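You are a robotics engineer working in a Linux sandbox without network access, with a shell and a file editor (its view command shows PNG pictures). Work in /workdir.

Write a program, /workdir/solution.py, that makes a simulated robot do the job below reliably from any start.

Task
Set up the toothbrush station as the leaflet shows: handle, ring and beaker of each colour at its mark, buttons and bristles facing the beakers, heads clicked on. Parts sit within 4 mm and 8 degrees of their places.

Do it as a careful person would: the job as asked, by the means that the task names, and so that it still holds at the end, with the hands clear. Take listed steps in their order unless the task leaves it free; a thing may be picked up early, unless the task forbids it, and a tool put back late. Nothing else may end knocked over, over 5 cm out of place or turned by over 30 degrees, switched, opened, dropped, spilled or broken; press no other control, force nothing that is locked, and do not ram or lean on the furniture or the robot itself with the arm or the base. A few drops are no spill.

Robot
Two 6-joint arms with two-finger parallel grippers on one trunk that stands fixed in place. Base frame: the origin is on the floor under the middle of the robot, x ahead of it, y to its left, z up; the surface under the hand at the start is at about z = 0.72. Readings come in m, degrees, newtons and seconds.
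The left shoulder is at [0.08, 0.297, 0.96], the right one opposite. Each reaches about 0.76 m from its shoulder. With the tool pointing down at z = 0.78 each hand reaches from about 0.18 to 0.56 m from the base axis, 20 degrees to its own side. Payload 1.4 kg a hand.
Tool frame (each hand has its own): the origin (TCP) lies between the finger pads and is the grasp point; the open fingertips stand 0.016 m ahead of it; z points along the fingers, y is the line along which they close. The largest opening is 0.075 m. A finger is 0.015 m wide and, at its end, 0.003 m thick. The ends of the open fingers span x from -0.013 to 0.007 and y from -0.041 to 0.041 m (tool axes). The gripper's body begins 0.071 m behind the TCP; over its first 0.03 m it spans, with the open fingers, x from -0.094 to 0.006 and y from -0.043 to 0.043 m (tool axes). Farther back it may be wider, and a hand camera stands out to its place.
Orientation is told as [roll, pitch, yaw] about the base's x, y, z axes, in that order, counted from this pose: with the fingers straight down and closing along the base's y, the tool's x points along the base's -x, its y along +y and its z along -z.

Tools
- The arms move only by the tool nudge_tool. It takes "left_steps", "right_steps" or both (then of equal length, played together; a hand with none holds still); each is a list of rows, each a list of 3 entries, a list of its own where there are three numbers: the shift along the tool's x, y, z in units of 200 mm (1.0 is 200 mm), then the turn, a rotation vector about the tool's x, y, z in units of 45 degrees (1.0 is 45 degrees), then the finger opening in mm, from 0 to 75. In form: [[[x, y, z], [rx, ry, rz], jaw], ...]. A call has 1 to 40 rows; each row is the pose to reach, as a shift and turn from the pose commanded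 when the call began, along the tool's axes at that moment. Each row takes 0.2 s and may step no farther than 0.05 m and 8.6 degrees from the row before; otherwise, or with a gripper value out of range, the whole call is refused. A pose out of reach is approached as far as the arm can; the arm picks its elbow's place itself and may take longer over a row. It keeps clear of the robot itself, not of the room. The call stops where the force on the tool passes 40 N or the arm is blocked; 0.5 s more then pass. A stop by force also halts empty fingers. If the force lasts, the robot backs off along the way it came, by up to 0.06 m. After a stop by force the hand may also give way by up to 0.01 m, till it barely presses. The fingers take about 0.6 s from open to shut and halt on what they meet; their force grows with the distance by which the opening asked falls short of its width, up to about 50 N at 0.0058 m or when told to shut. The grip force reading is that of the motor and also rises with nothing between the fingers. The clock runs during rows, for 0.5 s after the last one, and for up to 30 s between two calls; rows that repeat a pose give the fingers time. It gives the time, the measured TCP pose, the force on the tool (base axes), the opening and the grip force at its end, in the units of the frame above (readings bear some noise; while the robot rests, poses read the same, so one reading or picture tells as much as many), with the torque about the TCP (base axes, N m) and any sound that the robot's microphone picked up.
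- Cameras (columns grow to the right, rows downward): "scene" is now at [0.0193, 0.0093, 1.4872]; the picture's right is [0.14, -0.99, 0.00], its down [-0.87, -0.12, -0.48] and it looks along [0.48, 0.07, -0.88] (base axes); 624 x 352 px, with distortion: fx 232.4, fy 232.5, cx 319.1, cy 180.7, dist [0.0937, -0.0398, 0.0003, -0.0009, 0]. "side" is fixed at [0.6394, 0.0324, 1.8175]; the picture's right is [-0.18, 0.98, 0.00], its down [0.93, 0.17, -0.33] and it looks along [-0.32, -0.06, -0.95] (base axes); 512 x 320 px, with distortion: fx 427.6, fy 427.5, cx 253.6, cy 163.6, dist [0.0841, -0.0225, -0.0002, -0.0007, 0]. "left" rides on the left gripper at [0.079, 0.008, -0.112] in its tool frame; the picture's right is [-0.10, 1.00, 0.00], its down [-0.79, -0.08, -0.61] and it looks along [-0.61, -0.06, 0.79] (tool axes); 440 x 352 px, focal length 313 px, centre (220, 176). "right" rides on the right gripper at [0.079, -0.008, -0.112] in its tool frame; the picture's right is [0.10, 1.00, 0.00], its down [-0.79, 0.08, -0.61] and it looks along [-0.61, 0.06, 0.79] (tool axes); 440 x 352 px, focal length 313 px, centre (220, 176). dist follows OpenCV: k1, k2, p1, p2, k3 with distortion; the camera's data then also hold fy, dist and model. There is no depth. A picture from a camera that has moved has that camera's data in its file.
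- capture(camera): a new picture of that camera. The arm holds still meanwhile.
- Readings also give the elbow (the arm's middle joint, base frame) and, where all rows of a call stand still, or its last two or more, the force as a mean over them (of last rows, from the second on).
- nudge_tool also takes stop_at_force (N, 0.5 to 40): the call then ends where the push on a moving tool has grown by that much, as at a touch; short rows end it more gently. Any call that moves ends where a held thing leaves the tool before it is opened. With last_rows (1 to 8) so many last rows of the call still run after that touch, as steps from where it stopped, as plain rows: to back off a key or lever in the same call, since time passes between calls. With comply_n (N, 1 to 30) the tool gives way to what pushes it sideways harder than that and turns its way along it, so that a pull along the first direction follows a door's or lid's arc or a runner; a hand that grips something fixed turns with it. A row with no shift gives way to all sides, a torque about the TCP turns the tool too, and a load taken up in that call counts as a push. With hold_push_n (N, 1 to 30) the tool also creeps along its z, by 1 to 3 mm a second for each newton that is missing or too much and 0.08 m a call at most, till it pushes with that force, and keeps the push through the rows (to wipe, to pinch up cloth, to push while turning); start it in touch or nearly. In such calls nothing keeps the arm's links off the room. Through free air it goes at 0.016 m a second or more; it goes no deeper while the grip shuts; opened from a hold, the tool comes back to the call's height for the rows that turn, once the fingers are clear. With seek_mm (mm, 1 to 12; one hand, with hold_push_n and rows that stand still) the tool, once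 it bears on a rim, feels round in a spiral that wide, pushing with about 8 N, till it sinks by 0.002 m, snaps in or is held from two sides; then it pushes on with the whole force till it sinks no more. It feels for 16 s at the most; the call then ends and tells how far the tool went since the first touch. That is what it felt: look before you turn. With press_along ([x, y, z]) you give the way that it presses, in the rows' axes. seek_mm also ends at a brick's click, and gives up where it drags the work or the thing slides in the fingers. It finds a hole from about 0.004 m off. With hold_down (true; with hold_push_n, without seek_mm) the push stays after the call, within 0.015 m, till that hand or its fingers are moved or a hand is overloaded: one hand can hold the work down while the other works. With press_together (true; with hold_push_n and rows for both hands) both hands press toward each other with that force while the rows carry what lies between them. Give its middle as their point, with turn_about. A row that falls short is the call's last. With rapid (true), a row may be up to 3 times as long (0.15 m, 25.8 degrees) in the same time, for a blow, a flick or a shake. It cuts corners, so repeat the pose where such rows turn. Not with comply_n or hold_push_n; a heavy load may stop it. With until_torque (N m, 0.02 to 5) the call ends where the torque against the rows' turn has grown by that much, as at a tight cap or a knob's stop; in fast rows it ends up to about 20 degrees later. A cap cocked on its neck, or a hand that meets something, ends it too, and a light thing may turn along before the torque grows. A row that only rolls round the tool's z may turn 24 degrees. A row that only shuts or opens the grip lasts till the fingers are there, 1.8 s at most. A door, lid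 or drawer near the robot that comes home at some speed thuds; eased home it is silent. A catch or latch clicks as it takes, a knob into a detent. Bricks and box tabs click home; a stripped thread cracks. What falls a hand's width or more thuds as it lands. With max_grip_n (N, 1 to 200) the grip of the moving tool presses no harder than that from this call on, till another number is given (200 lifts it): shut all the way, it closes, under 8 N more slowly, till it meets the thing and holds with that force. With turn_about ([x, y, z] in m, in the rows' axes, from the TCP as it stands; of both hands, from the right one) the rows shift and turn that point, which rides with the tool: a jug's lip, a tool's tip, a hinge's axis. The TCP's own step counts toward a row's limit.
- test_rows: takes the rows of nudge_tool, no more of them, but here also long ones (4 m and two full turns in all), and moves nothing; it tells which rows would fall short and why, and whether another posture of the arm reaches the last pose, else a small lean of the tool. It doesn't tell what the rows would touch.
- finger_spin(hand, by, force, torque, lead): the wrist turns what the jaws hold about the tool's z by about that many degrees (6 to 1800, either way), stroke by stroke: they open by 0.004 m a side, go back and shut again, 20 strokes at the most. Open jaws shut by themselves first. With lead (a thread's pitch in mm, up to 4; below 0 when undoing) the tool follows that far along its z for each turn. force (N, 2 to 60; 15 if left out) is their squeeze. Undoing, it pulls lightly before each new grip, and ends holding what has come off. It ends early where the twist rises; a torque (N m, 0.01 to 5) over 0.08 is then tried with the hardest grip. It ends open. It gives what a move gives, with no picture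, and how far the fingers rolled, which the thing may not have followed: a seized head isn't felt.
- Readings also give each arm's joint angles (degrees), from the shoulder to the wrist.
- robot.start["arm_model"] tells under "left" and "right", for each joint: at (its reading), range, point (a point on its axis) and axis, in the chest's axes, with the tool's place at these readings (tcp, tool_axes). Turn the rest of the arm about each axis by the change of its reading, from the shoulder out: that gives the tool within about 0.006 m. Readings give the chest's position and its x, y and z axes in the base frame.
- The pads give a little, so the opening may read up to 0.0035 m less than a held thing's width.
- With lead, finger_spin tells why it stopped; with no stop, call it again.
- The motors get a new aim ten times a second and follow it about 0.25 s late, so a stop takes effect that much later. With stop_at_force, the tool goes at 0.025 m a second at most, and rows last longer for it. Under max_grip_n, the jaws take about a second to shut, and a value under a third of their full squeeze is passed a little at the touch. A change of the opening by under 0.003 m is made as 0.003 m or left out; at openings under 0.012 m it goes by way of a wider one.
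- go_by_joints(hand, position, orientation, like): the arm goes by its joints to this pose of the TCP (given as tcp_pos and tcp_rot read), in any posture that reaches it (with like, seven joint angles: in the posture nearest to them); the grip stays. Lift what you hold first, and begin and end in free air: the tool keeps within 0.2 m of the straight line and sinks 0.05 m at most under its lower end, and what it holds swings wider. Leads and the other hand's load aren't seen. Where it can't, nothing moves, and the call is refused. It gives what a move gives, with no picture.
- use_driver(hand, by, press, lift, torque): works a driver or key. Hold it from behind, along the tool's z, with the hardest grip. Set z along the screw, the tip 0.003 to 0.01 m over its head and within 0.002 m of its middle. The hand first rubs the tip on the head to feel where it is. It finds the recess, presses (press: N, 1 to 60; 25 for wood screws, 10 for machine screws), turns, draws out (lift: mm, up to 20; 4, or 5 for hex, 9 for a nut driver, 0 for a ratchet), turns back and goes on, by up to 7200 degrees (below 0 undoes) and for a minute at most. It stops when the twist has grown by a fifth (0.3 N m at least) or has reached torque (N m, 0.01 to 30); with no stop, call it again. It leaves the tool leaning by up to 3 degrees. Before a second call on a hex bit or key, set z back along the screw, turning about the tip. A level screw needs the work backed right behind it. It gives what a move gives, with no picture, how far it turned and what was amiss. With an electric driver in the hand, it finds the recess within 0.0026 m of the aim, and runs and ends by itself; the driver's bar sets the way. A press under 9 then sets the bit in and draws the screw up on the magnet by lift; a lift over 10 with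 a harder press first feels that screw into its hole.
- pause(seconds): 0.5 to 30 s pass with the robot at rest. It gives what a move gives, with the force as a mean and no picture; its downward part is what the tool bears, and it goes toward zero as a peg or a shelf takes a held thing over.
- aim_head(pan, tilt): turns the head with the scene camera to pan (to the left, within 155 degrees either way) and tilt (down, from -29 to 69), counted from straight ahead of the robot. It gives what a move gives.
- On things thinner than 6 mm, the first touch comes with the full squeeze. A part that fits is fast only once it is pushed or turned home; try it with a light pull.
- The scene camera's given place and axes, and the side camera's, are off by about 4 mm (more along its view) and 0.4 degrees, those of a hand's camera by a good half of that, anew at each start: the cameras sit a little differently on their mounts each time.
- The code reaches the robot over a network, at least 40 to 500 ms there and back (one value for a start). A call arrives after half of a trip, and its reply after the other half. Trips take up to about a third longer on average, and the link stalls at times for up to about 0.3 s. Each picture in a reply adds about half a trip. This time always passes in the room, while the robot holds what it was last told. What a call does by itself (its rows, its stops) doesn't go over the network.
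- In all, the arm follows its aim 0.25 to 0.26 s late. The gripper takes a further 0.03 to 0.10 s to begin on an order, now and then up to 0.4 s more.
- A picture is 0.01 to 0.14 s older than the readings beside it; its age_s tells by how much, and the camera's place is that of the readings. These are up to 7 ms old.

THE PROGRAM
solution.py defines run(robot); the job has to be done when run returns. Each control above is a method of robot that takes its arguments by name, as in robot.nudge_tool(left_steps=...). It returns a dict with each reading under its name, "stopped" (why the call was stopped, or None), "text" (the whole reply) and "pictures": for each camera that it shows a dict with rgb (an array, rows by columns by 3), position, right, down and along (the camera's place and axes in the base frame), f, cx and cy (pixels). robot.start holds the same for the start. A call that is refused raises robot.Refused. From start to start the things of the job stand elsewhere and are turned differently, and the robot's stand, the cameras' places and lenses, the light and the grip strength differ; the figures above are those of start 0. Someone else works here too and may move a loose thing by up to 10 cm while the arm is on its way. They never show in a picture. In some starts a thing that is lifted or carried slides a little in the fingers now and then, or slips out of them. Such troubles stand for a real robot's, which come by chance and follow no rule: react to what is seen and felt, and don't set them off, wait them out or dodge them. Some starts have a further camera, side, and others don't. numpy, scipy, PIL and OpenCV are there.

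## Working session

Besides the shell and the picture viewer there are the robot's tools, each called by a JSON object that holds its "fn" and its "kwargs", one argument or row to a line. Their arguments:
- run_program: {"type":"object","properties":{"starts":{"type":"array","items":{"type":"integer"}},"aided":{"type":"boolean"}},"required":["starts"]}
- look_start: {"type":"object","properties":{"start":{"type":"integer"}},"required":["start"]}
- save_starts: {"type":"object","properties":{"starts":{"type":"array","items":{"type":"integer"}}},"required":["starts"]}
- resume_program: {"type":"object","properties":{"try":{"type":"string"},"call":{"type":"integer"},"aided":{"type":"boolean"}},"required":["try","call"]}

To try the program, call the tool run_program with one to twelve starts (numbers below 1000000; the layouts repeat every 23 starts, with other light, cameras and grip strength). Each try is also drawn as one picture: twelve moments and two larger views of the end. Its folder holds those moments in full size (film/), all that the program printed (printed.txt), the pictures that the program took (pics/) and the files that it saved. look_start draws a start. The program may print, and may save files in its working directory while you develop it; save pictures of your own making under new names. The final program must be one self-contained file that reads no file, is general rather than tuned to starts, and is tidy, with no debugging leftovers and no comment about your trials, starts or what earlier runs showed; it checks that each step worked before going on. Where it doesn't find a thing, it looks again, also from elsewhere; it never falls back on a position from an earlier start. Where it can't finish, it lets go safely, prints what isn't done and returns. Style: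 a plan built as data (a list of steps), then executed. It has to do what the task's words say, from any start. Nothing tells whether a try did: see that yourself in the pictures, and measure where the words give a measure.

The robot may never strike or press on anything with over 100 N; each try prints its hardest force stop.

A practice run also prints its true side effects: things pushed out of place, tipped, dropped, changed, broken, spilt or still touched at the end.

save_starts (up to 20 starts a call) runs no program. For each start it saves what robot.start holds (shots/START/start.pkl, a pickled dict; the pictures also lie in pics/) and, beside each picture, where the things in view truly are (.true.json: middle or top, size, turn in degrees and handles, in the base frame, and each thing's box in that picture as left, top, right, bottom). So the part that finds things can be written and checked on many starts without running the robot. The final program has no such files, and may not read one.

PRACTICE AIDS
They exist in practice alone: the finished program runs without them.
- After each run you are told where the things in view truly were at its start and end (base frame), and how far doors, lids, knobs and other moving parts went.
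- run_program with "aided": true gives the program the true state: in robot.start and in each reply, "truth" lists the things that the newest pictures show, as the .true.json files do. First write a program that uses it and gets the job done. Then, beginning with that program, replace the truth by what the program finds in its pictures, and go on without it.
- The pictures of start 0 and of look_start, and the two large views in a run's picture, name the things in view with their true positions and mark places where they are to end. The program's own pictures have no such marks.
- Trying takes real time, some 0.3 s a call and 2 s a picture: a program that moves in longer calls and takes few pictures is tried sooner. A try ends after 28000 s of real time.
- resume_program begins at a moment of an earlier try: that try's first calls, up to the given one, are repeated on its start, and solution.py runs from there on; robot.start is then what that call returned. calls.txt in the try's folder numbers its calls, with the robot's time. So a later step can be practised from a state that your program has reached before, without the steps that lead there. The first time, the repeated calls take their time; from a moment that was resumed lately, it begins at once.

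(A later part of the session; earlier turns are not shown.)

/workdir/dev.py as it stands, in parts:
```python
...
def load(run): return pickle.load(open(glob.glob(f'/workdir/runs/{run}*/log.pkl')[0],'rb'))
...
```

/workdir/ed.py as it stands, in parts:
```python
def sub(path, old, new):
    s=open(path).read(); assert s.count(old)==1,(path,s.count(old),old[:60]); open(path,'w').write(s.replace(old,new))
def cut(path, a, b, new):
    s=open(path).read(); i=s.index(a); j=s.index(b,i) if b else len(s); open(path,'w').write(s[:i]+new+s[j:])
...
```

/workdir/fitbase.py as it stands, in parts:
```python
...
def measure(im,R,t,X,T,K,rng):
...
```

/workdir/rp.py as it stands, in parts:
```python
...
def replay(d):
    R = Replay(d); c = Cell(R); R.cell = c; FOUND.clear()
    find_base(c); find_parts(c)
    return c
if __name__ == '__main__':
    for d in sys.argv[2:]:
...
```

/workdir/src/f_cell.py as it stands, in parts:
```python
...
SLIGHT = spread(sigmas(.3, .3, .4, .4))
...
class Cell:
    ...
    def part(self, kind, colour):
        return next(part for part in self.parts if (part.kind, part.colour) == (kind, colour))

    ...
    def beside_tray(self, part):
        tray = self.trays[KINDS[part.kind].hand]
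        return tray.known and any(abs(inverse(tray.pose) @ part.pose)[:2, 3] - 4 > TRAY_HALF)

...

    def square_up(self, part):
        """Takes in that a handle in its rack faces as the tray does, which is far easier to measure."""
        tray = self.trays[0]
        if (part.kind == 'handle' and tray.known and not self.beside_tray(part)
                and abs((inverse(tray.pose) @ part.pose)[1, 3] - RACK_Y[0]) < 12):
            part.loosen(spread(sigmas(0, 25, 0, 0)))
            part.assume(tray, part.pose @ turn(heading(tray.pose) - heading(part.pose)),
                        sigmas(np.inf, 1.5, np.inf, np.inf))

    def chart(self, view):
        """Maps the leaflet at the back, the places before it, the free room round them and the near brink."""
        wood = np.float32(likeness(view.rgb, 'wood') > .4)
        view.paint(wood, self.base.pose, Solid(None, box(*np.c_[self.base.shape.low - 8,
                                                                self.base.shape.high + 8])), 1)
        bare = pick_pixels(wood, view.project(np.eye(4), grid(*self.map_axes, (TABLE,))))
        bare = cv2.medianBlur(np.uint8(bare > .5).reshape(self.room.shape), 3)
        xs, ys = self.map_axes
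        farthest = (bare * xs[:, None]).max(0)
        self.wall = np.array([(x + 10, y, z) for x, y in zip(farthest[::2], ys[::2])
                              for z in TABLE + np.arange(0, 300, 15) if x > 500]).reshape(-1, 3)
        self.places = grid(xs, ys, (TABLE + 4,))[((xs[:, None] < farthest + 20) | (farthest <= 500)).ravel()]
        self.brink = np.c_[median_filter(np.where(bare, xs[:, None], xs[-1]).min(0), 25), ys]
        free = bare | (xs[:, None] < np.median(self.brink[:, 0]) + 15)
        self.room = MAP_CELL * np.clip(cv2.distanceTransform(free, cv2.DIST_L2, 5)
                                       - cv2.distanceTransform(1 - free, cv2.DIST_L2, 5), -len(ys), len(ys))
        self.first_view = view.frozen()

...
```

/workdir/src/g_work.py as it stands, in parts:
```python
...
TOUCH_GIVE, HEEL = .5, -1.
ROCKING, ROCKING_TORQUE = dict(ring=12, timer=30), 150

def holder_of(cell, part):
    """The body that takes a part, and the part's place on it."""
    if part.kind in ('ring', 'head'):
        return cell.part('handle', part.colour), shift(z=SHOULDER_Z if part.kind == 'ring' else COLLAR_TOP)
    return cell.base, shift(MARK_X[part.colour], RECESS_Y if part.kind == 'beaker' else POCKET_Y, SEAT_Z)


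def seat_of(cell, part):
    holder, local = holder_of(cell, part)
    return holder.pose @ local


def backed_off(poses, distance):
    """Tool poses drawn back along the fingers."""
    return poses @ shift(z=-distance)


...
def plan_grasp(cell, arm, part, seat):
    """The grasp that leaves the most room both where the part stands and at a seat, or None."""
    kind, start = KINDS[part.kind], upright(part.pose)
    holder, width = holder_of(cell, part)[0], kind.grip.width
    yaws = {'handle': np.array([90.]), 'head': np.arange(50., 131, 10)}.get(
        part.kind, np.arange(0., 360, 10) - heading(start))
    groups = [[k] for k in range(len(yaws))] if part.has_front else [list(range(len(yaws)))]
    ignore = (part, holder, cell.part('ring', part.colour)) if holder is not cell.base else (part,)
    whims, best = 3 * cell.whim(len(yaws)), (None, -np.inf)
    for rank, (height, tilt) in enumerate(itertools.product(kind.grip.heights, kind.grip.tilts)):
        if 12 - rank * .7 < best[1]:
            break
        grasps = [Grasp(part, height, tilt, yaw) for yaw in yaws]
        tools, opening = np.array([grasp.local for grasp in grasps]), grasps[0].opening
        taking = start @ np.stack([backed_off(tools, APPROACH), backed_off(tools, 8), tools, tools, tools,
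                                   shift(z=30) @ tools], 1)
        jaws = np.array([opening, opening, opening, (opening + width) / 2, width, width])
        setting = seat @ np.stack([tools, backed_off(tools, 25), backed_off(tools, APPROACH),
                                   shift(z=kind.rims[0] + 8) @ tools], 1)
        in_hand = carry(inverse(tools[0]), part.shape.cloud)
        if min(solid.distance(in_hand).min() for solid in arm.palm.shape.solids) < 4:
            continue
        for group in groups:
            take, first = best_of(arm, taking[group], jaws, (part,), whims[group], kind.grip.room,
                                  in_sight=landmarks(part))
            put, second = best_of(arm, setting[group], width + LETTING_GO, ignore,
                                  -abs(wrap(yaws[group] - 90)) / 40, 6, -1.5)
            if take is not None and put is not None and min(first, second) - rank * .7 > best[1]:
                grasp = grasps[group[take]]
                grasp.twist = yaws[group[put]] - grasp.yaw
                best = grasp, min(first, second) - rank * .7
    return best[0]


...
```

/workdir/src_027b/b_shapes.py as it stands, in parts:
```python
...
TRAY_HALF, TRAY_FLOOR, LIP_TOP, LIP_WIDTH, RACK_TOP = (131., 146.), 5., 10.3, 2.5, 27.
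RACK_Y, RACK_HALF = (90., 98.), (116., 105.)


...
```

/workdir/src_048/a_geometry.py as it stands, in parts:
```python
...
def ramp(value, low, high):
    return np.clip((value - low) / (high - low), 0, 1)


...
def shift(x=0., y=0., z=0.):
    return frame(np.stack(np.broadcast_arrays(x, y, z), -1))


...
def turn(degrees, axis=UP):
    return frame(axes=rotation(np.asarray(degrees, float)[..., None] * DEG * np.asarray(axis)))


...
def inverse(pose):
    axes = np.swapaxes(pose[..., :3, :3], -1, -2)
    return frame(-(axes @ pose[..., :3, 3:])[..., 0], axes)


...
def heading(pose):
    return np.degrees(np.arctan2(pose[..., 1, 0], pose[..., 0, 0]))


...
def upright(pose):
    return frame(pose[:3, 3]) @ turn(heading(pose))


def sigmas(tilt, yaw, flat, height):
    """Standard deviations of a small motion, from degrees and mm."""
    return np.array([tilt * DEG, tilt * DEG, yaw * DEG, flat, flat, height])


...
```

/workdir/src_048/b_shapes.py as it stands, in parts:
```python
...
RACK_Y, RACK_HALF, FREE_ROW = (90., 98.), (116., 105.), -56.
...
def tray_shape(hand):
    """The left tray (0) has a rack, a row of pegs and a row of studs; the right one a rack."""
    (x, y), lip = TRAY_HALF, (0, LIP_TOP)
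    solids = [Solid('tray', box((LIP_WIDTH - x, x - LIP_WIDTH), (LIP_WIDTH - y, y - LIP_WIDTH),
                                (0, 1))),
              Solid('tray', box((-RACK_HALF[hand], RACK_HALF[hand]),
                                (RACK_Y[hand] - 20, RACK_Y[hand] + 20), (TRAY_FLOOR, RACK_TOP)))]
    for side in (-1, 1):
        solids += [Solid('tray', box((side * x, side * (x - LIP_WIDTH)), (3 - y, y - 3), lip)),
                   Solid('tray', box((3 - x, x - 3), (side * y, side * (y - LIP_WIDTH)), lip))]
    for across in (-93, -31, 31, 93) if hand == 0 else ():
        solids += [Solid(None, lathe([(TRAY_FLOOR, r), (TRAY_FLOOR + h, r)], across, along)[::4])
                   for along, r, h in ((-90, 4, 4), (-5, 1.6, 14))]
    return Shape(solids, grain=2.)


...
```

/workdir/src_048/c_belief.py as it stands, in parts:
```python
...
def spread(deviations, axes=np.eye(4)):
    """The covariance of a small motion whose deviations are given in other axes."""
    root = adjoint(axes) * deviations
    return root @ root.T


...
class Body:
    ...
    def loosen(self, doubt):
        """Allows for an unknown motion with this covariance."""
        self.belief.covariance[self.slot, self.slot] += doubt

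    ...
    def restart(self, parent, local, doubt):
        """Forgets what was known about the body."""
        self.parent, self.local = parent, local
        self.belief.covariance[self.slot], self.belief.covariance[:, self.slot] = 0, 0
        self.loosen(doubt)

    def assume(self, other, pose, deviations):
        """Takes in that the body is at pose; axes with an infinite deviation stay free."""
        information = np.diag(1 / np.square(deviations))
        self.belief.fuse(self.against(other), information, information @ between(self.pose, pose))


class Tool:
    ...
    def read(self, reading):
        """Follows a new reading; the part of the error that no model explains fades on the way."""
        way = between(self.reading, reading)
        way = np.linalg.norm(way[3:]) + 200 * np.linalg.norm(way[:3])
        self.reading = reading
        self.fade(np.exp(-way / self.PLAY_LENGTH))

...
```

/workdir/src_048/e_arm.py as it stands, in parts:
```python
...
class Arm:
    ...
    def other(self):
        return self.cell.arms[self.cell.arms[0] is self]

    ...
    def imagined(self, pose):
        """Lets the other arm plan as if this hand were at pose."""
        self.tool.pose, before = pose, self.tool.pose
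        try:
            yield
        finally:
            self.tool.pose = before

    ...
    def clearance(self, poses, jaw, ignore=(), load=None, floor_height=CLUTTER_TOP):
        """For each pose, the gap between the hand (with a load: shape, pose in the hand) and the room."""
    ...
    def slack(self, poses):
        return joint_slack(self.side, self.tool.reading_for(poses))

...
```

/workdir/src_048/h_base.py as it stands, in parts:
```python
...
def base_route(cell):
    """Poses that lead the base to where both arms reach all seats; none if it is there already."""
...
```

```bash
cd /workdir; ls -t t*.py | head -12; cat t85.py t86.py t87.py 2>/dev/null | head -120; nproc
```

```text
t87.py
t86.py
t85.py
t84.py
t83.py
t82.py
t81.py
t80.py
t69.py
t68.py
t67.py
t66.py
import glob, json, numpy as np
from dev import *
rows=[]
for d in sorted(glob.glob('shots/*')):
    T={}
    for f in glob.glob(d+'/**/*.true.json', recursive=True):
        j=json.load(open(f)); th=j if isinstance(j,list) else j.get('things',j)
        for t in th: T[(t['name'],tuple(t['centre']))]=t
    h=[t['yaw'] for k,t in T.items() if 'head' in k[0]]; b=[t['yaw'] for k,t in T.items() if 'handle' in k[0]]
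    if h: print(d, 'handles',np.round(b),'heads',np.round(h))
for d in sorted(glob.glob('runs/04[4-7]_*/log.pkl')):
    L=pickle.load(open(d,'rb')); out=[]
    for c in ('blue','pink','green','yellow'):
        S=[s for s in L['views'] if s['note']==f'set in the {c} head']
        if not S: continue
        def rel(s):
            B={b[0]:b[1] for b in s['bodies']}
            return (round(heading(inverse(B['left tray'])@B[c+' head'])), *(inverse(B['left tray'])@B[c+' head'])[:2,3].round().astype(int).tolist()) if c+' head' in B else None
        out.append((rel(S[0])[0], rel(S[min(2,len(S)-1)])))
    print(d[5:18], out)
from dev import *
ims=[]
for run in ('044_start463','047_start520'):
    L=load(run)
    S=[s for s in L['views'] if s['note']=='set in the yellow head']
    print(run,[round(heading(inverse({b[0]:b[1] for b in s['bodies']}['base'])@{b[0]:b[1] for b in s['bodies']}['yellow head'])) for s in S])
    for k,s in enumerate(S[:3]+S[-1:]):
        v=restore(s); b=[b for b in v.bodies if b.name=='yellow head'][0]; t=[b for b in v.bodies if b.name==('left tray' if k<3 else 'base')][0]
        D=spread(sigmas(.7,.5,2,2)); f0=v.track(b,v.search(b,D),D)
        b.pose=b.pose@turn(heading(t.pose)-heading(b.pose)); f=v.track(b,v.search(b,D),D); b.pose=b.pose@motion(f.small)
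        print('  ',k,'as was',f0.count,round(f0.share,2),'squared',f.count,round(f.share,2))
        ims.append(cv2.resize(overlay(v,[b],s=2,box=around(v,b,80,110)),(320,440)))
for n in ('490_left','492_left','498_left','504_left','511_left','516_left','538_right','539_left'):
    im=cv2.imread(f'runs/051_start1012/pics/{n}.png')[::-1,::-1]; ims.append(cv2.resize(np.ascontiguousarray(im[:,92:348]),(320,440)))
cv2.imwrite('v/a.png',tiles(ims,4))
from dev import *
import re, collections
class P: kind='head'; shape=head_shape(0)
brush=P.shape.cloud[P.shape.cloud[:,2]>46]
for tilt in (28,36,44,52,60):
    row=[]
    for yaw in range(50,131,10):
        g=Grasp(P,16,tilt,yaw); pts=carry(inverse(g.local),brush)
        row.append(min(s.distance(pts-[0,side*13.4/2,0]).min() for side in (1,-1) for s in finger_shape(side).solids))
    print(tilt,np.round(row,1))
C=collections.Counter()
for f in glob.glob('runs/04[2-7]_*/say.txt'):
    cur=''
    for l in open(f):
        if l.startswith('=='): cur=l
        if l.startswith('   grasp') and ' head' in cur: w=l.split(); C[cur.split()[4],int(float(w[2])),int(float(w[3]))]+=1
for c in ('blue','pink','green','yellow'): print(c,sorted(((k[1],k[2]),v) for k,v in C.items() if k[0]==c))
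2
```

```bash
cd /workdir; cp -r src src_v2; cat > edit90.py <<'EOF'
from ed import *
sub(G, """    yaws = {'handle': np.array([90.]), 'head': np.arange(50., 131, 10)}.get(
        part.kind, np.arange(0., 360, 10) - heading(start))
""", """    yaws = {'handle': np.array([90.]), 'head': HEAD_YAWS}.get(part.kind, np.arange(0., 360, 10) - heading(start))
    grazing = (part.kind == 'head') * GRAZING_COST * ramp(abs(yaws - 90), 10, 40) ** 1.5
""")
sub(G, """        for group in groups:
            take, first""", """        for group in groups:
            cost = rank * .7 + grazing[group[0]]
            if 12 + whims[group].max() - cost < best[1]:
                continue
            take, first""")
sub(G, """min(first, second) - rank * .7 > best[1]:""", """min(first, second) - cost > best[1]:""")
sub(G, """best = grasp, min(first, second) - rank * .7""", """best = grasp, min(first, second) - cost""")
sub(G, '''"""The grasp that leaves the most room both where the part stands and at a seat, or None."""
''', '''"""The grasp that leaves the most room both where the part stands and at a seat, or None.

    A head is best taken square from behind, since at an angle its bristles graze a finger and turn it.
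    """
''')
sub(G, """ROCKING, ROCKING_TORQUE""", """HEAD_YAWS, GRAZING_COST = 90. + np.array([0, -10, 10, -15, 15, -20, 20, -30, 30, -40, 40]), 40
ROCKING, ROCKING_TORQUE""")
EOF
python3 edit90.py; grep -n "def ramp" -A5 src/a_geometry.py; grep -n "RACK_Y\b.*=\|FREE_ROW" src/b_shapes.py
cat > t88.py <<'EOF'
import sys, time
dirs=sys.argv[2:]
sys.argv=['rp.py',sys.argv[1]]
exec(open('rp.py').read().replace("if __name__ == '__main__':", "if 0:"))
for d in dirs:
    try: c=replay(d)
    except Exception as e: print(d,'ERR',repr(e)); continue
    r=base_route(c)
    if len(r): c.base.restart(None, r[-1], SLIGHT)
    for a in c.arms: a.imagined(a.rest).__enter__()
    out=[]; t=time.time()
    for p in c.parts:
        if p.kind=='head':
            arm=c.arms[0]
            with arm.other.imagined(arm.other.rest):
                g=plan_grasp(c,arm,p,seat_of(c,p))
                if g is None: out.append(None)
                else:
                    tk=upright(p.pose)@g.local; st=seat_of(c,p)@g.local; ig=(p,holder_of(c,p)[0],c.part('ring',p.colour))
                    out.append('%3d/%2d gap %4.1f %4.1f slack %2d %2d'%(g.yaw,g.tilt,arm.clearance(np.array([tk,backed_off(tk,45)]),g.opening,(p,),floor_height=-np.inf).min(),arm.clearance(np.array([st,backed_off(st,45)]),18,ig,floor_height=-np.inf).min(),arm.slack(np.array([tk,backed_off(tk,45),shift(z=30)@tk])).min(),arm.slack(np.array([st,backed_off(st,45),shift(z=26)@st])).min()))
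        if p.kind in ('handle','ring','head'):
            h,l=holder_of(c,p); p.restart(h,l,SLIGHT); p.placed=p.known=True
    print(int(d.split('start')[1])%23, ' | '.join(map(str,out)), '%.0fs'%(time.time()-t), flush=True)
EOF
(python3 t88.py src_v2 runs/048* runs/051* > o_old.txt 2>&1 &) ; time python3 t88.py src runs/048* runs/051* > o_new.txt 2>&1; sleep 5; cat o_old.txt; echo; cat o_new.txt
```

```text
41:def ramp(value, low, high):
42-    return np.clip((value - low) / (high - low), 0, 1)
43-
44-
45-def grid(*ranges):
46-    """All combinations of the given values, one in each row."""
79:RACK_Y, RACK_HALF, FREE_ROW = (90., 98.), (116., 105.), -56.
11 130/36 gap 14.0 37.6 slack 23 44 | 100/28 gap 15.2 28.4 slack 27 52 |  90/36 gap 13.1 25.1 slack 38 54 | 100/36 gap 15.4 32.3 slack 24 46 4s
12 100/36 gap 14.9 46.5 slack 57 59 | 110/36 gap 15.1 36.1 slack 61 48 | 100/36 gap 12.3 32.3 slack 55 49 | 120/36 gap 15.0 32.0 slack 67 11 5s
13  90/36 gap 15.1 50.3 slack 43 57 |  90/36 gap 15.2 25.1 slack 44 53 | 100/36 gap 15.2 32.3 slack 47 30 |  90/44 gap  8.8 28.5 slack 36 20 5s
14 100/36 gap 13.2 46.5 slack 24 49 |  90/36 gap 14.2 25.1 slack 33 50 |  90/36 gap 15.1 25.1 slack 22 44 | 100/36 gap 12.4 32.3 slack 22 19 6s
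15  80/36 gap 13.7 52.1 slack 39 64 |  90/36 gap 15.4 25.1 slack 38 53 |  80/36 gap 15.0 18.5 slack 43 48 |  90/44 gap  8.9 28.5 slack 30 20 5s
16  90/36 gap 15.2 50.3 slack 35 55 |  90/36 gap 15.2 25.1 slack 34 48 | 100/36 gap 12.0 32.3 slack 39 24 |  90/44 gap  9.0 28.5 slack 30 11 5s
17 100/36 gap 11.6 46.5 slack 56 48 |  90/36 gap 15.3 25.1 slack 50 49 |  90/36 gap 15.1 25.1 slack 52 41 |  80/36 gap 11.9 18.5 slack 53  9 5s
18  80/36 gap 13.6 52.1 slack 24 60 |  80/36 gap 11.9 18.5 slack 21 56 |  80/28 gap 15.3 18.5 slack 27 29 |  70/36 gap 14.7 13.4 slack 19 16 4s
19  90/36 gap 15.4 50.3 slack 31 57 | 100/36 gap 11.7 32.3 slack 28 50 |  90/36 gap 15.2 25.1 slack 27 52 |  90/36 gap 13.6 25.1 slack 38 42 5s
20  90/36 gap 15.2 50.3 slack 40 64 |  90/36 gap 15.3 25.1 slack 41 59 |  90/36 gap 13.6 25.1 slack 45 44 |  90/36 gap 13.4 25.1 slack 42 14 5s
21  90/36 gap 15.4 50.3 slack 43 61 |  90/36 gap 15.2 25.1 slack 42 55 |  90/36 gap 13.2 25.1 slack 44 39 |  80/36 gap 11.7 18.5 slack 50 10 6s
22  90/36 gap 15.3 50.3 slack 36 52 |  90/36 gap 15.2 25.1 slack 39 49 |  90/36 gap 13.7 25.1 slack 37 42 |  90/44 gap  8.7 28.5 slack 36 16 5s
0 100/36 gap 13.8 39.6 slack 20 59 | 100/36 gap 12.4 32.3 slack 25 53 | 100/36 gap 15.1 32.3 slack 20 43 | 100/36 gap 15.2 32.3 slack 24 20 5s
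1 100/36 gap 12.2 46.5 slack 27 45 |  90/28 gap 15.1 22.6 slack 29 41 | 100/28 gap 15.3 28.4 slack 28 24 |  90/36 gap 13.9 25.1 slack 22 22 6s
2 100/36 gap 13.4 46.5 slack 22 47 | 100/36 gap 12.2 32.3 slack 31 42 |  90/28 gap 15.2 22.6 slack 27 25 |  70/36 gap 12.2 13.4 slack 25 18 5s
3 100/36 gap 11.8 46.5 slack 58 58 | 100/36 gap 14.0 32.3 slack 60 51 |  90/36 gap 15.0 25.1 slack 57 49 |  90/36 gap 13.7 25.1 slack 60 24 7s
4  90/36 gap 15.3 50.3 slack 31 55 |  90/36 gap 13.9 25.1 slack 44 49 |  90/36 gap 14.9 25.1 slack 36 32 |  80/44 gap  9.1 20.2 slack 22 20 6s
5  90/36 gap 14.9 50.3 slack 41 62 |  90/36 gap 13.6 25.1 slack 41 57 | 100/36 gap 15.1 32.3 slack 44 41 |  90/36 gap 13.9 25.1 slack 51 18 6s
6  90/36 gap 15.0 50.3 slack 39 55 |  90/36 gap 15.3 25.1 slack 38 51 | 100/36 gap 12.0 32.3 slack 47 31 |  90/44 gap  9.1 28.5 slack 32 16 6s
7  90/36 gap 15.2 50.3 slack 44 58 |  90/36 gap 15.2 25.1 slack 45 51 |  90/36 gap 13.6 25.1 slack 49 36 |  90/44 gap  9.1 28.5 slack 37 17 5s
8  90/36 gap 15.1 50.3 slack 58 65 |  90/36 gap 13.7 25.1 slack 56 59 |  90/36 gap 13.5 25.1 slack 64 55 |  60/36 gap 14.3  6.4 slack 61 51 5s

11 100/28 gap 12.1 47.6 slack 24 56 | 100/28 gap 15.2 28.4 slack 27 52 |  90/36 gap 13.1 25.1 slack 38 54 | 100/36 gap 15.4 32.3 slack 24 46 3s
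12 100/36 gap 14.9 46.5 slack 57 59 | 100/36 gap 15.0 32.3 slack 62 53 | 100/36 gap 12.3 32.3 slack 55 49 | 100/36 gap 14.1 32.3 slack 60 37 3s
13  90/36 gap 15.1 50.3 slack 43 57 |  90/36 gap 15.2 25.1 slack 44 53 | 100/36 gap 15.2 32.3 slack 47 30 |  90/44 gap  8.8 28.5 slack 36 20 3s
14 100/36 gap 13.2 46.5 slack 24 49 |  90/36 gap 14.2 25.1 slack 33 50 |  90/36 gap 15.1 25.1 slack 22 44 | 100/36 gap 12.4 32.3 slack 22 19 4s
15  80/36 gap 13.7 52.1 slack 39 64 |  90/36 gap 15.4 25.1 slack 38 53 |  80/36 gap 15.0 18.5 slack 43 48 |  90/44 gap  8.9 28.5 slack 30 20 3s
16  90/36 gap 15.2 50.3 slack 35 55 |  90/36 gap 15.2 25.1 slack 34 48 | 100/36 gap 12.0 32.3 slack 39 24 |  90/44 gap  9.0 28.5 slack 30 11 3s
17 100/36 gap 11.6 46.5 slack 56 48 |  90/36 gap 15.3 25.1 slack 50 49 |  90/36 gap 15.1 25.1 slack 52 41 |  80/36 gap 11.9 18.5 slack 53  9 3s
18  80/36 gap 13.6 52.1 slack 24 60 |  80/36 gap 11.9 18.5 slack 21 56 |  80/28 gap 15.3 18.5 slack 27 29 |  75/36 gap 15.0 16.2 slack 19 10 3s
19  90/36 gap 15.4 50.3 slack 31 57 | 100/36 gap 11.7 32.3 slack 28 50 |  90/36 gap 15.2 25.1 slack 27 52 |  90/36 gap 13.6 25.1 slack 38 42 3s
20  90/36 gap 15.2 50.3 slack 40 64 |  90/36 gap 15.3 25.1 slack 41 59 |  90/36 gap 13.6 25.1 slack 45 44 |  90/36 gap 13.4 25.1 slack 42 14 3s
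21  90/36 gap 15.4 50.3 slack 43 61 |  90/36 gap 15.2 25.1 slack 42 55 |  90/36 gap 13.2 25.1 slack 44 39 |  80/36 gap 11.7 18.5 slack 50 10 3s
22  90/36 gap 15.3 50.3 slack 36 52 |  90/36 gap 15.2 25.1 slack 39 49 |  90/36 gap 13.7 25.1 slack 37 42 |  90/44 gap  8.7 28.5 slack 36 16 3s
0 100/36 gap 13.8 39.6 slack 20 59 | 100/36 gap 12.4 32.3 slack 25 53 | 100/36 gap 15.1 32.3 slack 20 43 | 100/36 gap 15.2 32.3 slack 24 20 3s
1 100/36 gap 12.2 46.5 slack 27 45 |  90/28 gap 15.1 22.6 slack 29 41 | 100/28 gap 15.3 28.4 slack 28 24 |  90/36 gap 13.9 25.1 slack 22 22 3s
2 100/36 gap 13.4 46.5 slack 22 47 | 100/36 gap 12.2 32.3 slack 31 42 |  90/28 gap 15.2 22.6 slack 27 25 |  75/36 gap 12.2 16.2 slack 23 12 3s
3 100/36 gap 11.8 46.5 slack 58 58 | 100/36 gap 14.0 32.3 slack 60 51 |  90/36 gap 15.0 25.1 slack 57 49 |  90/36 gap 13.7 25.1 slack 60 24 3s
4  90/36 gap 15.3 50.3 slack 31 55 |  90/36 gap 13.9 25.1 slack 44 49 |  90/36 gap 14.9 25.1 slack 36 32 |  80/44 gap  9.1 20.2 slack 22 20 4s
5  90/36 gap 14.9 50.3 slack 41 62 |  90/36 gap 13.6 25.1 slack 41 57 | 100/36 gap 15.1 32.3 slack 44 41 |  90/36 gap 13.9 25.1 slack 51 18 4s
6  90/36 gap 15.0 50.3 slack 39 55 |  90/36 gap 15.3 25.1 slack 38 51 | 100/36 gap 12.0 32.3 slack 47 31 |  90/44 gap  9.1 28.5 slack 32 16 5s
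7  90/36 gap 15.2 50.3 slack 44 58 |  90/36 gap 15.2 25.1 slack 45 51 |  90/36 gap 13.6 25.1 slack 49 36 |  90/44 gap  9.1 28.5 slack 37 17 4s
8  90/36 gap 15.1 50.3 slack 58 65 |  90/36 gap 13.7 25.1 slack 56 59 |  90/36 gap 13.5 25.1 slack 64 55 |  80/36 gap 14.1 18.5 slack 68 46 3s
9  90/36 gap 13.2 50.3 slack 55 63 | 100/36 gap 15.0 32.3 slack 57 55 | 100/36 gap 15.3 32.3 slack 62 49 |  80/36 gap 15.1 18.5 slack 61 49 3s
10 100/36 gap 11.5 46.5 slack 29 55 |  90/36 gap 15.1 25.1 slack 33 56 |  80/36 gap  5.7 18.5 slack 44 58 |  90/36 gap 15.2 25.1 slack 40 42 3s
11 100/28 gap 12.3 47.6 slack 25 56 |  90/28 gap 15.1 22.6 slack 28 55 |  80/36 gap  7.5 18.5 slack 31 60 | 100/36 gap 15.3 32.3 slack 24 45 4s
real	5m14.861s
user	5m9.502s
sys	0m3.136s
```

```bash
cd /workdir; cat runs/051_start1012/printed.txt | head; head -c 600 runs/051_start1012/calls.txt; python3 - <<'EOF'
import json,glob,numpy as np
fs=sorted(glob.glob('runs/051_start1012/pics/*_left.json'),key=lambda f:int(f.split('/')[-1].split('_')[0]))
for f in fs:
    n=int(f.split('/')[-1].split('_')[0])
    if 400<n<620:
        p=json.load(open(f)); r=np.array(p['right']); print(n,np.round(np.array(p['position'])*1000), 'right heading %.0f'%np.degrees(np.arctan2(r[1],r[0])), 'along',np.round(p['along'],2))
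EOF
```

```text
1 2.5 s nudge_tool
2 5.9 s nudge_tool
3 7.2 s aim_head
4 7.2 s capture
5 11.7 s nudge_tool
6 11.7 s capture
7 14.9 s nudge_tool
8 15.0 s capture
9 19.2 s nudge_tool
10 23.0 s nudge_tool
11 23.1 s capture
12 26.3 s nudge_tool
13 26.3 s capture
14 30.8 s nudge_tool
15 33.3 s nudge_tool
16 33.3 s capture
17 36.9 s nudge_tool
18 36.9 s capture
19 40.2 s nudge_tool
20 40.3 s capture
21 43.2 s nudge_tool
22 43.3 s capture
23 45.7 s nudge_tool
24 45.8 s capture
25 48.6 s nudge_tool
26 50.8 s nudge_tool
27 50.9 s capture
28 54.0 s nudge_tool
29 54.1 s capture
30 58.6 s nudge_tool
31 58.6 s capture
32 404 [281. -69. 941.] right heading 75 along [ 0.93 -0.22 -0.31]
407 [ 184.  313. 1035.] right heading 85 along [ 0.68 -0.08 -0.73]
409 [222. 299. 828.] right heading 104 along [ 0.91  0.24 -0.33]
415 [246. 307. 790.] right heading 104 along [ 0.91  0.25 -0.32]
419 [243. 307. 817.] right heading 104 along [ 0.91  0.25 -0.34]
423 [290.  92. 954.] right heading 95 along [ 0.94  0.1  -0.33]
427 [339.  98. 944.] right heading 95 along [ 0.94  0.09 -0.33]
441 [ 184.  315. 1034.] right heading 84 along [ 0.68 -0.09 -0.73]
443 [249. 124. 827.] right heading 125 along [ 0.76  0.56 -0.33]
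450 [268. 143. 792.] right heading 125 along [ 0.75  0.57 -0.32]
455 [266. 143. 820.] right heading 125 along [ 0.75  0.57 -0.33]
462 [299. -48. 954.] right heading 116 along [ 0.84  0.44 -0.32]
466 [341. -22. 947.] right heading 116 along [ 0.84  0.43 -0.32]
487 [318. -32. 955.] right heading 115 along [ 0.84  0.43 -0.33]
490 [ 186.  320. 1038.] right heading 92 along [ 0.68  0.02 -0.73]
492 [237. 185. 803.] right heading 125 along [ 0.8   0.57 -0.19]
498 [261. 203. 768.] right heading 125 along [ 0.8   0.57 -0.19]
504 [262. 202. 798.] right heading 125 along [ 0.79  0.58 -0.19]
511 [ 281. -121.  934.] right heading 116 along [ 0.88  0.44 -0.17]
516 [322. -94. 926.] right heading 115 along [ 0.88  0.44 -0.18]
539 [ 295. -106.  929.] right heading 115 along [ 0.88  0.44 -0.19]
541 [ 190.  353. 1034.] right heading 101 along [ 0.68  0.11 -0.73]
543 [218. 389. 824.] right heading 94 along [ 0.95  0.07 -0.32]
549 [243. 392. 788.] right heading 95 along [ 0.95  0.09 -0.31]
552 [244. 392. 816.] right heading 95 along [ 0.94  0.09 -0.32]
556 [253. -96. 956.] right heading 86 along [ 0.95 -0.05 -0.31]
560 [305. -98. 943.] right heading 86 along [ 0.95 -0.05 -0.31]
587 [370. 361. 820.] right heading 15 along [ 0.25 -0.97 -0.  ]
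591 [371. 361. 820.] right heading 15 along [ 0.25 -0.97 -0.  ]
593 [365. 380. 990.] right heading 13 along [ 0.21 -0.88 -0.42]
596 [365. 380. 990.] right heading 13 along [ 0.21 -0.88 -0.42]
601 [364. 380. 990.] right heading 13 along [ 0.21 -0.88 -0.42]
610 [364. 380. 990.] right heading 13 along [ 0.21 -0.88 -0.42]
```

```bash
cd /workdir; sed -n 76,82p src/b_shapes.py; cat > edit91.py <<'EOF'
from ed import *
sub(B, "RACK_Y, RACK_HALF, FREE_ROW = (90., 98.), (116., 105.), -56.", "RACK_Y, RACK_HALF = (90., 98.), (116., 105.)\nPEG_X, PEG_ROW, FREE_ROW, STUD_ROW = np.array([-93., -31, 31, 93]), -5., -56., -90.")
sub(B, "for across in (-93, -31, 31, 93) if hand == 0 else ():", "for across in PEG_X if hand == 0 else ():")
sub(B, "((-90, 4, 4), (-5, 1.6, 14))", "((STUD_ROW, 4, 4), (PEG_ROW, 1.6, 14))")
cut(F, "    def square_up(self, part):", "    def chart(self, view):", '''    def square_up(self, part):
        """Takes in that a handle in its rack or a head on its peg faces as the tray, which is easier to measure."""
        tray = self.trays[0]
        across, along = (inverse(tray.pose) @ part.pose)[:2, 3]
        in_rack = part.kind == 'handle' and abs(along - RACK_Y[0]) < 12 and not self.beside_tray(part)
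        on_peg = part.kind == 'head' and np.hypot(PEG_X - across, PEG_ROW - along).min() < 9
        if tray.known and (in_rack or on_peg):
            part.loosen(spread(sigmas(0, 25, 0, 0)))
            part.assume(tray, part.pose @ turn(heading(tray.pose) - heading(part.pose)),
                        sigmas(np.inf, 1.5, np.inf, np.inf))

''')
EOF
python3 edit91.py; cat > t89.py <<'EOF'
import sys
dirs=sys.argv[2:]
sys.argv=['rp.py',sys.argv[1]]
exec(open('rp.py').read().replace("if __name__ == '__main__':", "if 0:"))
for d in dirs:
    c=replay(d); t=c.trays[0]
    print(d[5:], 'tray', round(heading(t.pose),1), [(round(heading(inverse(t.pose)@p.pose),1), (inverse(t.pose)@p.pose)[:2,3].round().tolist()) for p in c.parts if p.kind=='head'], [round(heading(inverse(t.pose)@p.pose),1) for p in c.parts if p.kind=='handle'], flush=True)
EOF
(timeout 100 python3 t89.py src runs/044_start463 runs/047_start520 runs/051_start1012 runs/051_start1013 runs/051_start1014 runs/051_start1015 > o_a.txt 2>&1 &); timeout 100 python3 t89.py src runs/048_start100[0-5] ; sleep 3; cat o_a.txt; python3 final.py
```

```text
SHOULDER_Z, COLLAR_TOP, SHAFT_TOP = 115.5, 124.5, 143.
RING_HEIGHT = 8.
TRAY_HALF, TRAY_FLOOR, LIP_TOP, LIP_WIDTH, RACK_TOP = (131., 146.), 5., 10.3, 2.5, 27.
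RACK_Y, RACK_HALF, FREE_ROW = (90., 98.), (116., 105.), -56.


def base_shape():
048_start1000 tray -90.2 [(np.float64(0.0), [94.0, -7.0]), (np.float64(-0.0), [31.0, -7.0]), (np.float64(-0.0), [-93.0, -7.0]), (np.float64(-0.0), [-31.0, -7.0])] [np.float64(0.0), np.float64(0.0), np.float64(-0.0), np.float64(0.0)]
048_start1001 tray -89.3 [(np.float64(-0.0), [32.0, -9.0]), (np.float64(-0.0), [-30.0, -9.0]), (np.float64(0.0), [93.0, -9.0]), (np.float64(-0.0), [-92.0, -9.0])] [np.float64(0.0), np.float64(-0.0), np.float64(-0.0), np.float64(-0.0)]
048_start1002 tray -90.3 [(np.float64(0.0), [31.0, -9.0]), (np.float64(-0.0), [-31.0, -8.0]), (np.float64(-0.0), [-93.0, -9.0]), (np.float64(-0.0), [93.0, -9.0])] [np.float64(-0.0), np.float64(0.0), np.float64(-0.0), np.float64(-0.0)]
048_start1003 tray -90.8 [(np.float64(-0.0), [-31.0, -7.0]), (np.float64(0.0), [-93.0, -8.0]), (np.float64(-0.0), [31.0, -8.0]), (np.float64(-0.0), [93.0, -8.0])] [np.float64(-0.0), np.float64(0.0), np.float64(-0.0), np.float64(-0.0)]
048_start1004 tray -89.0 [(np.float64(0.0), [31.0, -6.0]), (np.float64(-0.0), [-31.0, -6.0]), (np.float64(-0.0), [93.0, -6.0]), (np.float64(-0.0), [-93.0, -6.0])] [np.float64(-0.0), np.float64(0.0), np.float64(-0.0), np.float64(-0.0)]
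048_start1005 tray -91.3 [(np.float64(-0.0), [-31.0, -9.0]), (np.float64(-0.0), [31.0, -9.0]), (np.float64(0.0), [93.0, -9.0]), (np.float64(0.0), [-93.0, -9.0])] [np.float64(-0.0), np.float64(0.0), np.float64(-0.0), np.float64(-0.0)]
044_start463 tray -90.1 [(np.float64(-0.0), [31.0, -8.0]), (np.float64(0.0), [94.0, -8.0]), (np.float64(-0.0), [-31.0, -8.0]), (np.float64(0.0), [-93.0, -7.0])] [np.float64(-0.0), np.float64(-0.0), np.float64(-0.0), np.float64(-0.0)]
047_start520 tray -90.7 [(np.float64(-0.0), [31.0, -7.0]), (np.float64(-0.0), [-31.0, -7.0]), (np.float64(0.0), [93.0, -7.0]), (np.float64(0.0), [-93.0, -7.0])] [np.float64(-0.0), np.float64(0.0), np.float64(0.0), np.float64(-0.0)]
051_start1012 tray -90.6 [(np.float64(-0.0), [-30.0, -8.0]), (np.float64(0.0), [93.0, -8.0]), (np.float64(-0.0), [32.0, -8.0]), (np.float64(-0.0), [-92.0, -8.0])] [np.float64(-0.0), np.float64(0.0), np.float64(-0.0), np.float64(-0.0)]
051_start1013 tray -88.2 [(np.float64(0.0), [93.0, -7.0]), (np.float64(-0.0), [31.0, -7.0]), (np.float64(-0.0), [-31.0, -8.0]), (np.float64(-0.0), [-93.0, -7.0])] [np.float64(0.0), np.float64(0.0), np.float64(-0.0), np.float64(-0.0)]
051_start1014 tray -89.9 [(np.float64(0.0), [31.0, -7.0]), (np.float64(0.0), [93.0, -7.0]), (np.float64(-0.0), [-31.0, -7.0]), (np.float64(-0.0), [-93.0, -7.0])] [np.float64(-0.0), np.float64(0.0), np.float64(0.0), np.float64(-0.0)]
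051_start1015 tray -90.2 [(np.float64(0.0), [93.0, -8.0]), (np.float64(-0.0), [-31.0, -8.0]), (np.float64(-0.0), [31.0, -8.0]), (np.float64(0.0), [-93.0, -8.0])] [np.float64(-0.0), np.float64(-0.0), np.float64(-0.0), np.float64(-0.0)]
2365 lines; longest 119 ; over 120: []
unused attribute __doc__
undefined []
suspicious []
blank runs 0
```

```bash
cd /workdir; cp solution.py final_v3.py; python3 -c "import ast;ast.parse(open('solution.py').read())"; diff final_v2.py final_v3.py
```

```text
251c251,252
< RACK_Y, RACK_HALF, FREE_ROW = (90., 98.), (116., 105.), -56.
---
> RACK_Y, RACK_HALF = (90., 98.), (116., 105.)
> PEG_X, PEG_ROW, FREE_ROW, STUD_ROW = np.array([-93., -31, 31, 93]), -5., -56., -90.
281c282
<     for across in (-93, -31, 31, 93) if hand == 0 else ():
---
>     for across in PEG_X if hand == 0 else ():
283c284
<                    for along, r, h in ((-90, 4, 4), (-5, 1.6, 14))]
---
>                    for along, r, h in ((STUD_ROW, 4, 4), (PEG_ROW, 1.6, 14))]
1405c1406
<         """Takes in that a handle in its rack faces as the tray does, which is far easier to measure."""
---
>         """Takes in that a handle in its rack or a head on its peg faces as the tray, which is easier to measure."""
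1407,1408c1408,1411
<         if (part.kind == 'handle' and tray.known and not self.beside_tray(part)
<                 and abs((inverse(tray.pose) @ part.pose)[1, 3] - RACK_Y[0]) < 12):
---
>         across, along = (inverse(tray.pose) @ part.pose)[:2, 3]
>         in_rack = part.kind == 'handle' and abs(along - RACK_Y[0]) < 12 and not self.beside_tray(part)
>         on_peg = part.kind == 'head' and np.hypot(PEG_X - across, PEG_ROW - along).min() < 9
>         if tray.known and (in_rack or on_peg):
1507a1511
> HEAD_YAWS, GRAZING_COST = 90. + np.array([0, -10, 10, -15, 15, -20, 20, -30, 30, -40, 40]), 40
1568c1572,1575
<     """The grasp that leaves the most room both where the part stands and at a seat, or None."""
---
>     """The grasp that leaves the most room both where the part stands and at a seat, or None.
> 
>     A head is best taken square from behind, since at an angle its bristles graze a finger and turn it.
>     """
1571,1572c1578,1579
<     yaws = {'handle': np.array([90.]), 'head': np.arange(50., 131, 10)}.get(
<         part.kind, np.arange(0., 360, 10) - heading(start))
---
>     yaws = {'handle': np.array([90.]), 'head': HEAD_YAWS}.get(part.kind, np.arange(0., 360, 10) - heading(start))
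>     grazing = (part.kind == 'head') * GRAZING_COST * ramp(abs(yaws - 90), 10, 40) ** 1.5
1589a1597,1599
>             cost = rank * .7 + grazing[group[0]]
>             if 12 + whims[group].max() - cost < best[1]:
>                 continue
1594c1604
<             if take is not None and put is not None and min(first, second) - rank * .7 > best[1]:
---
>             if take is not None and put is not None and min(first, second) - cost > best[1]:
1597c1607
<                 best = grasp, min(first, second) - rank * .7
---
>                 best = grasp, min(first, second) - cost
```

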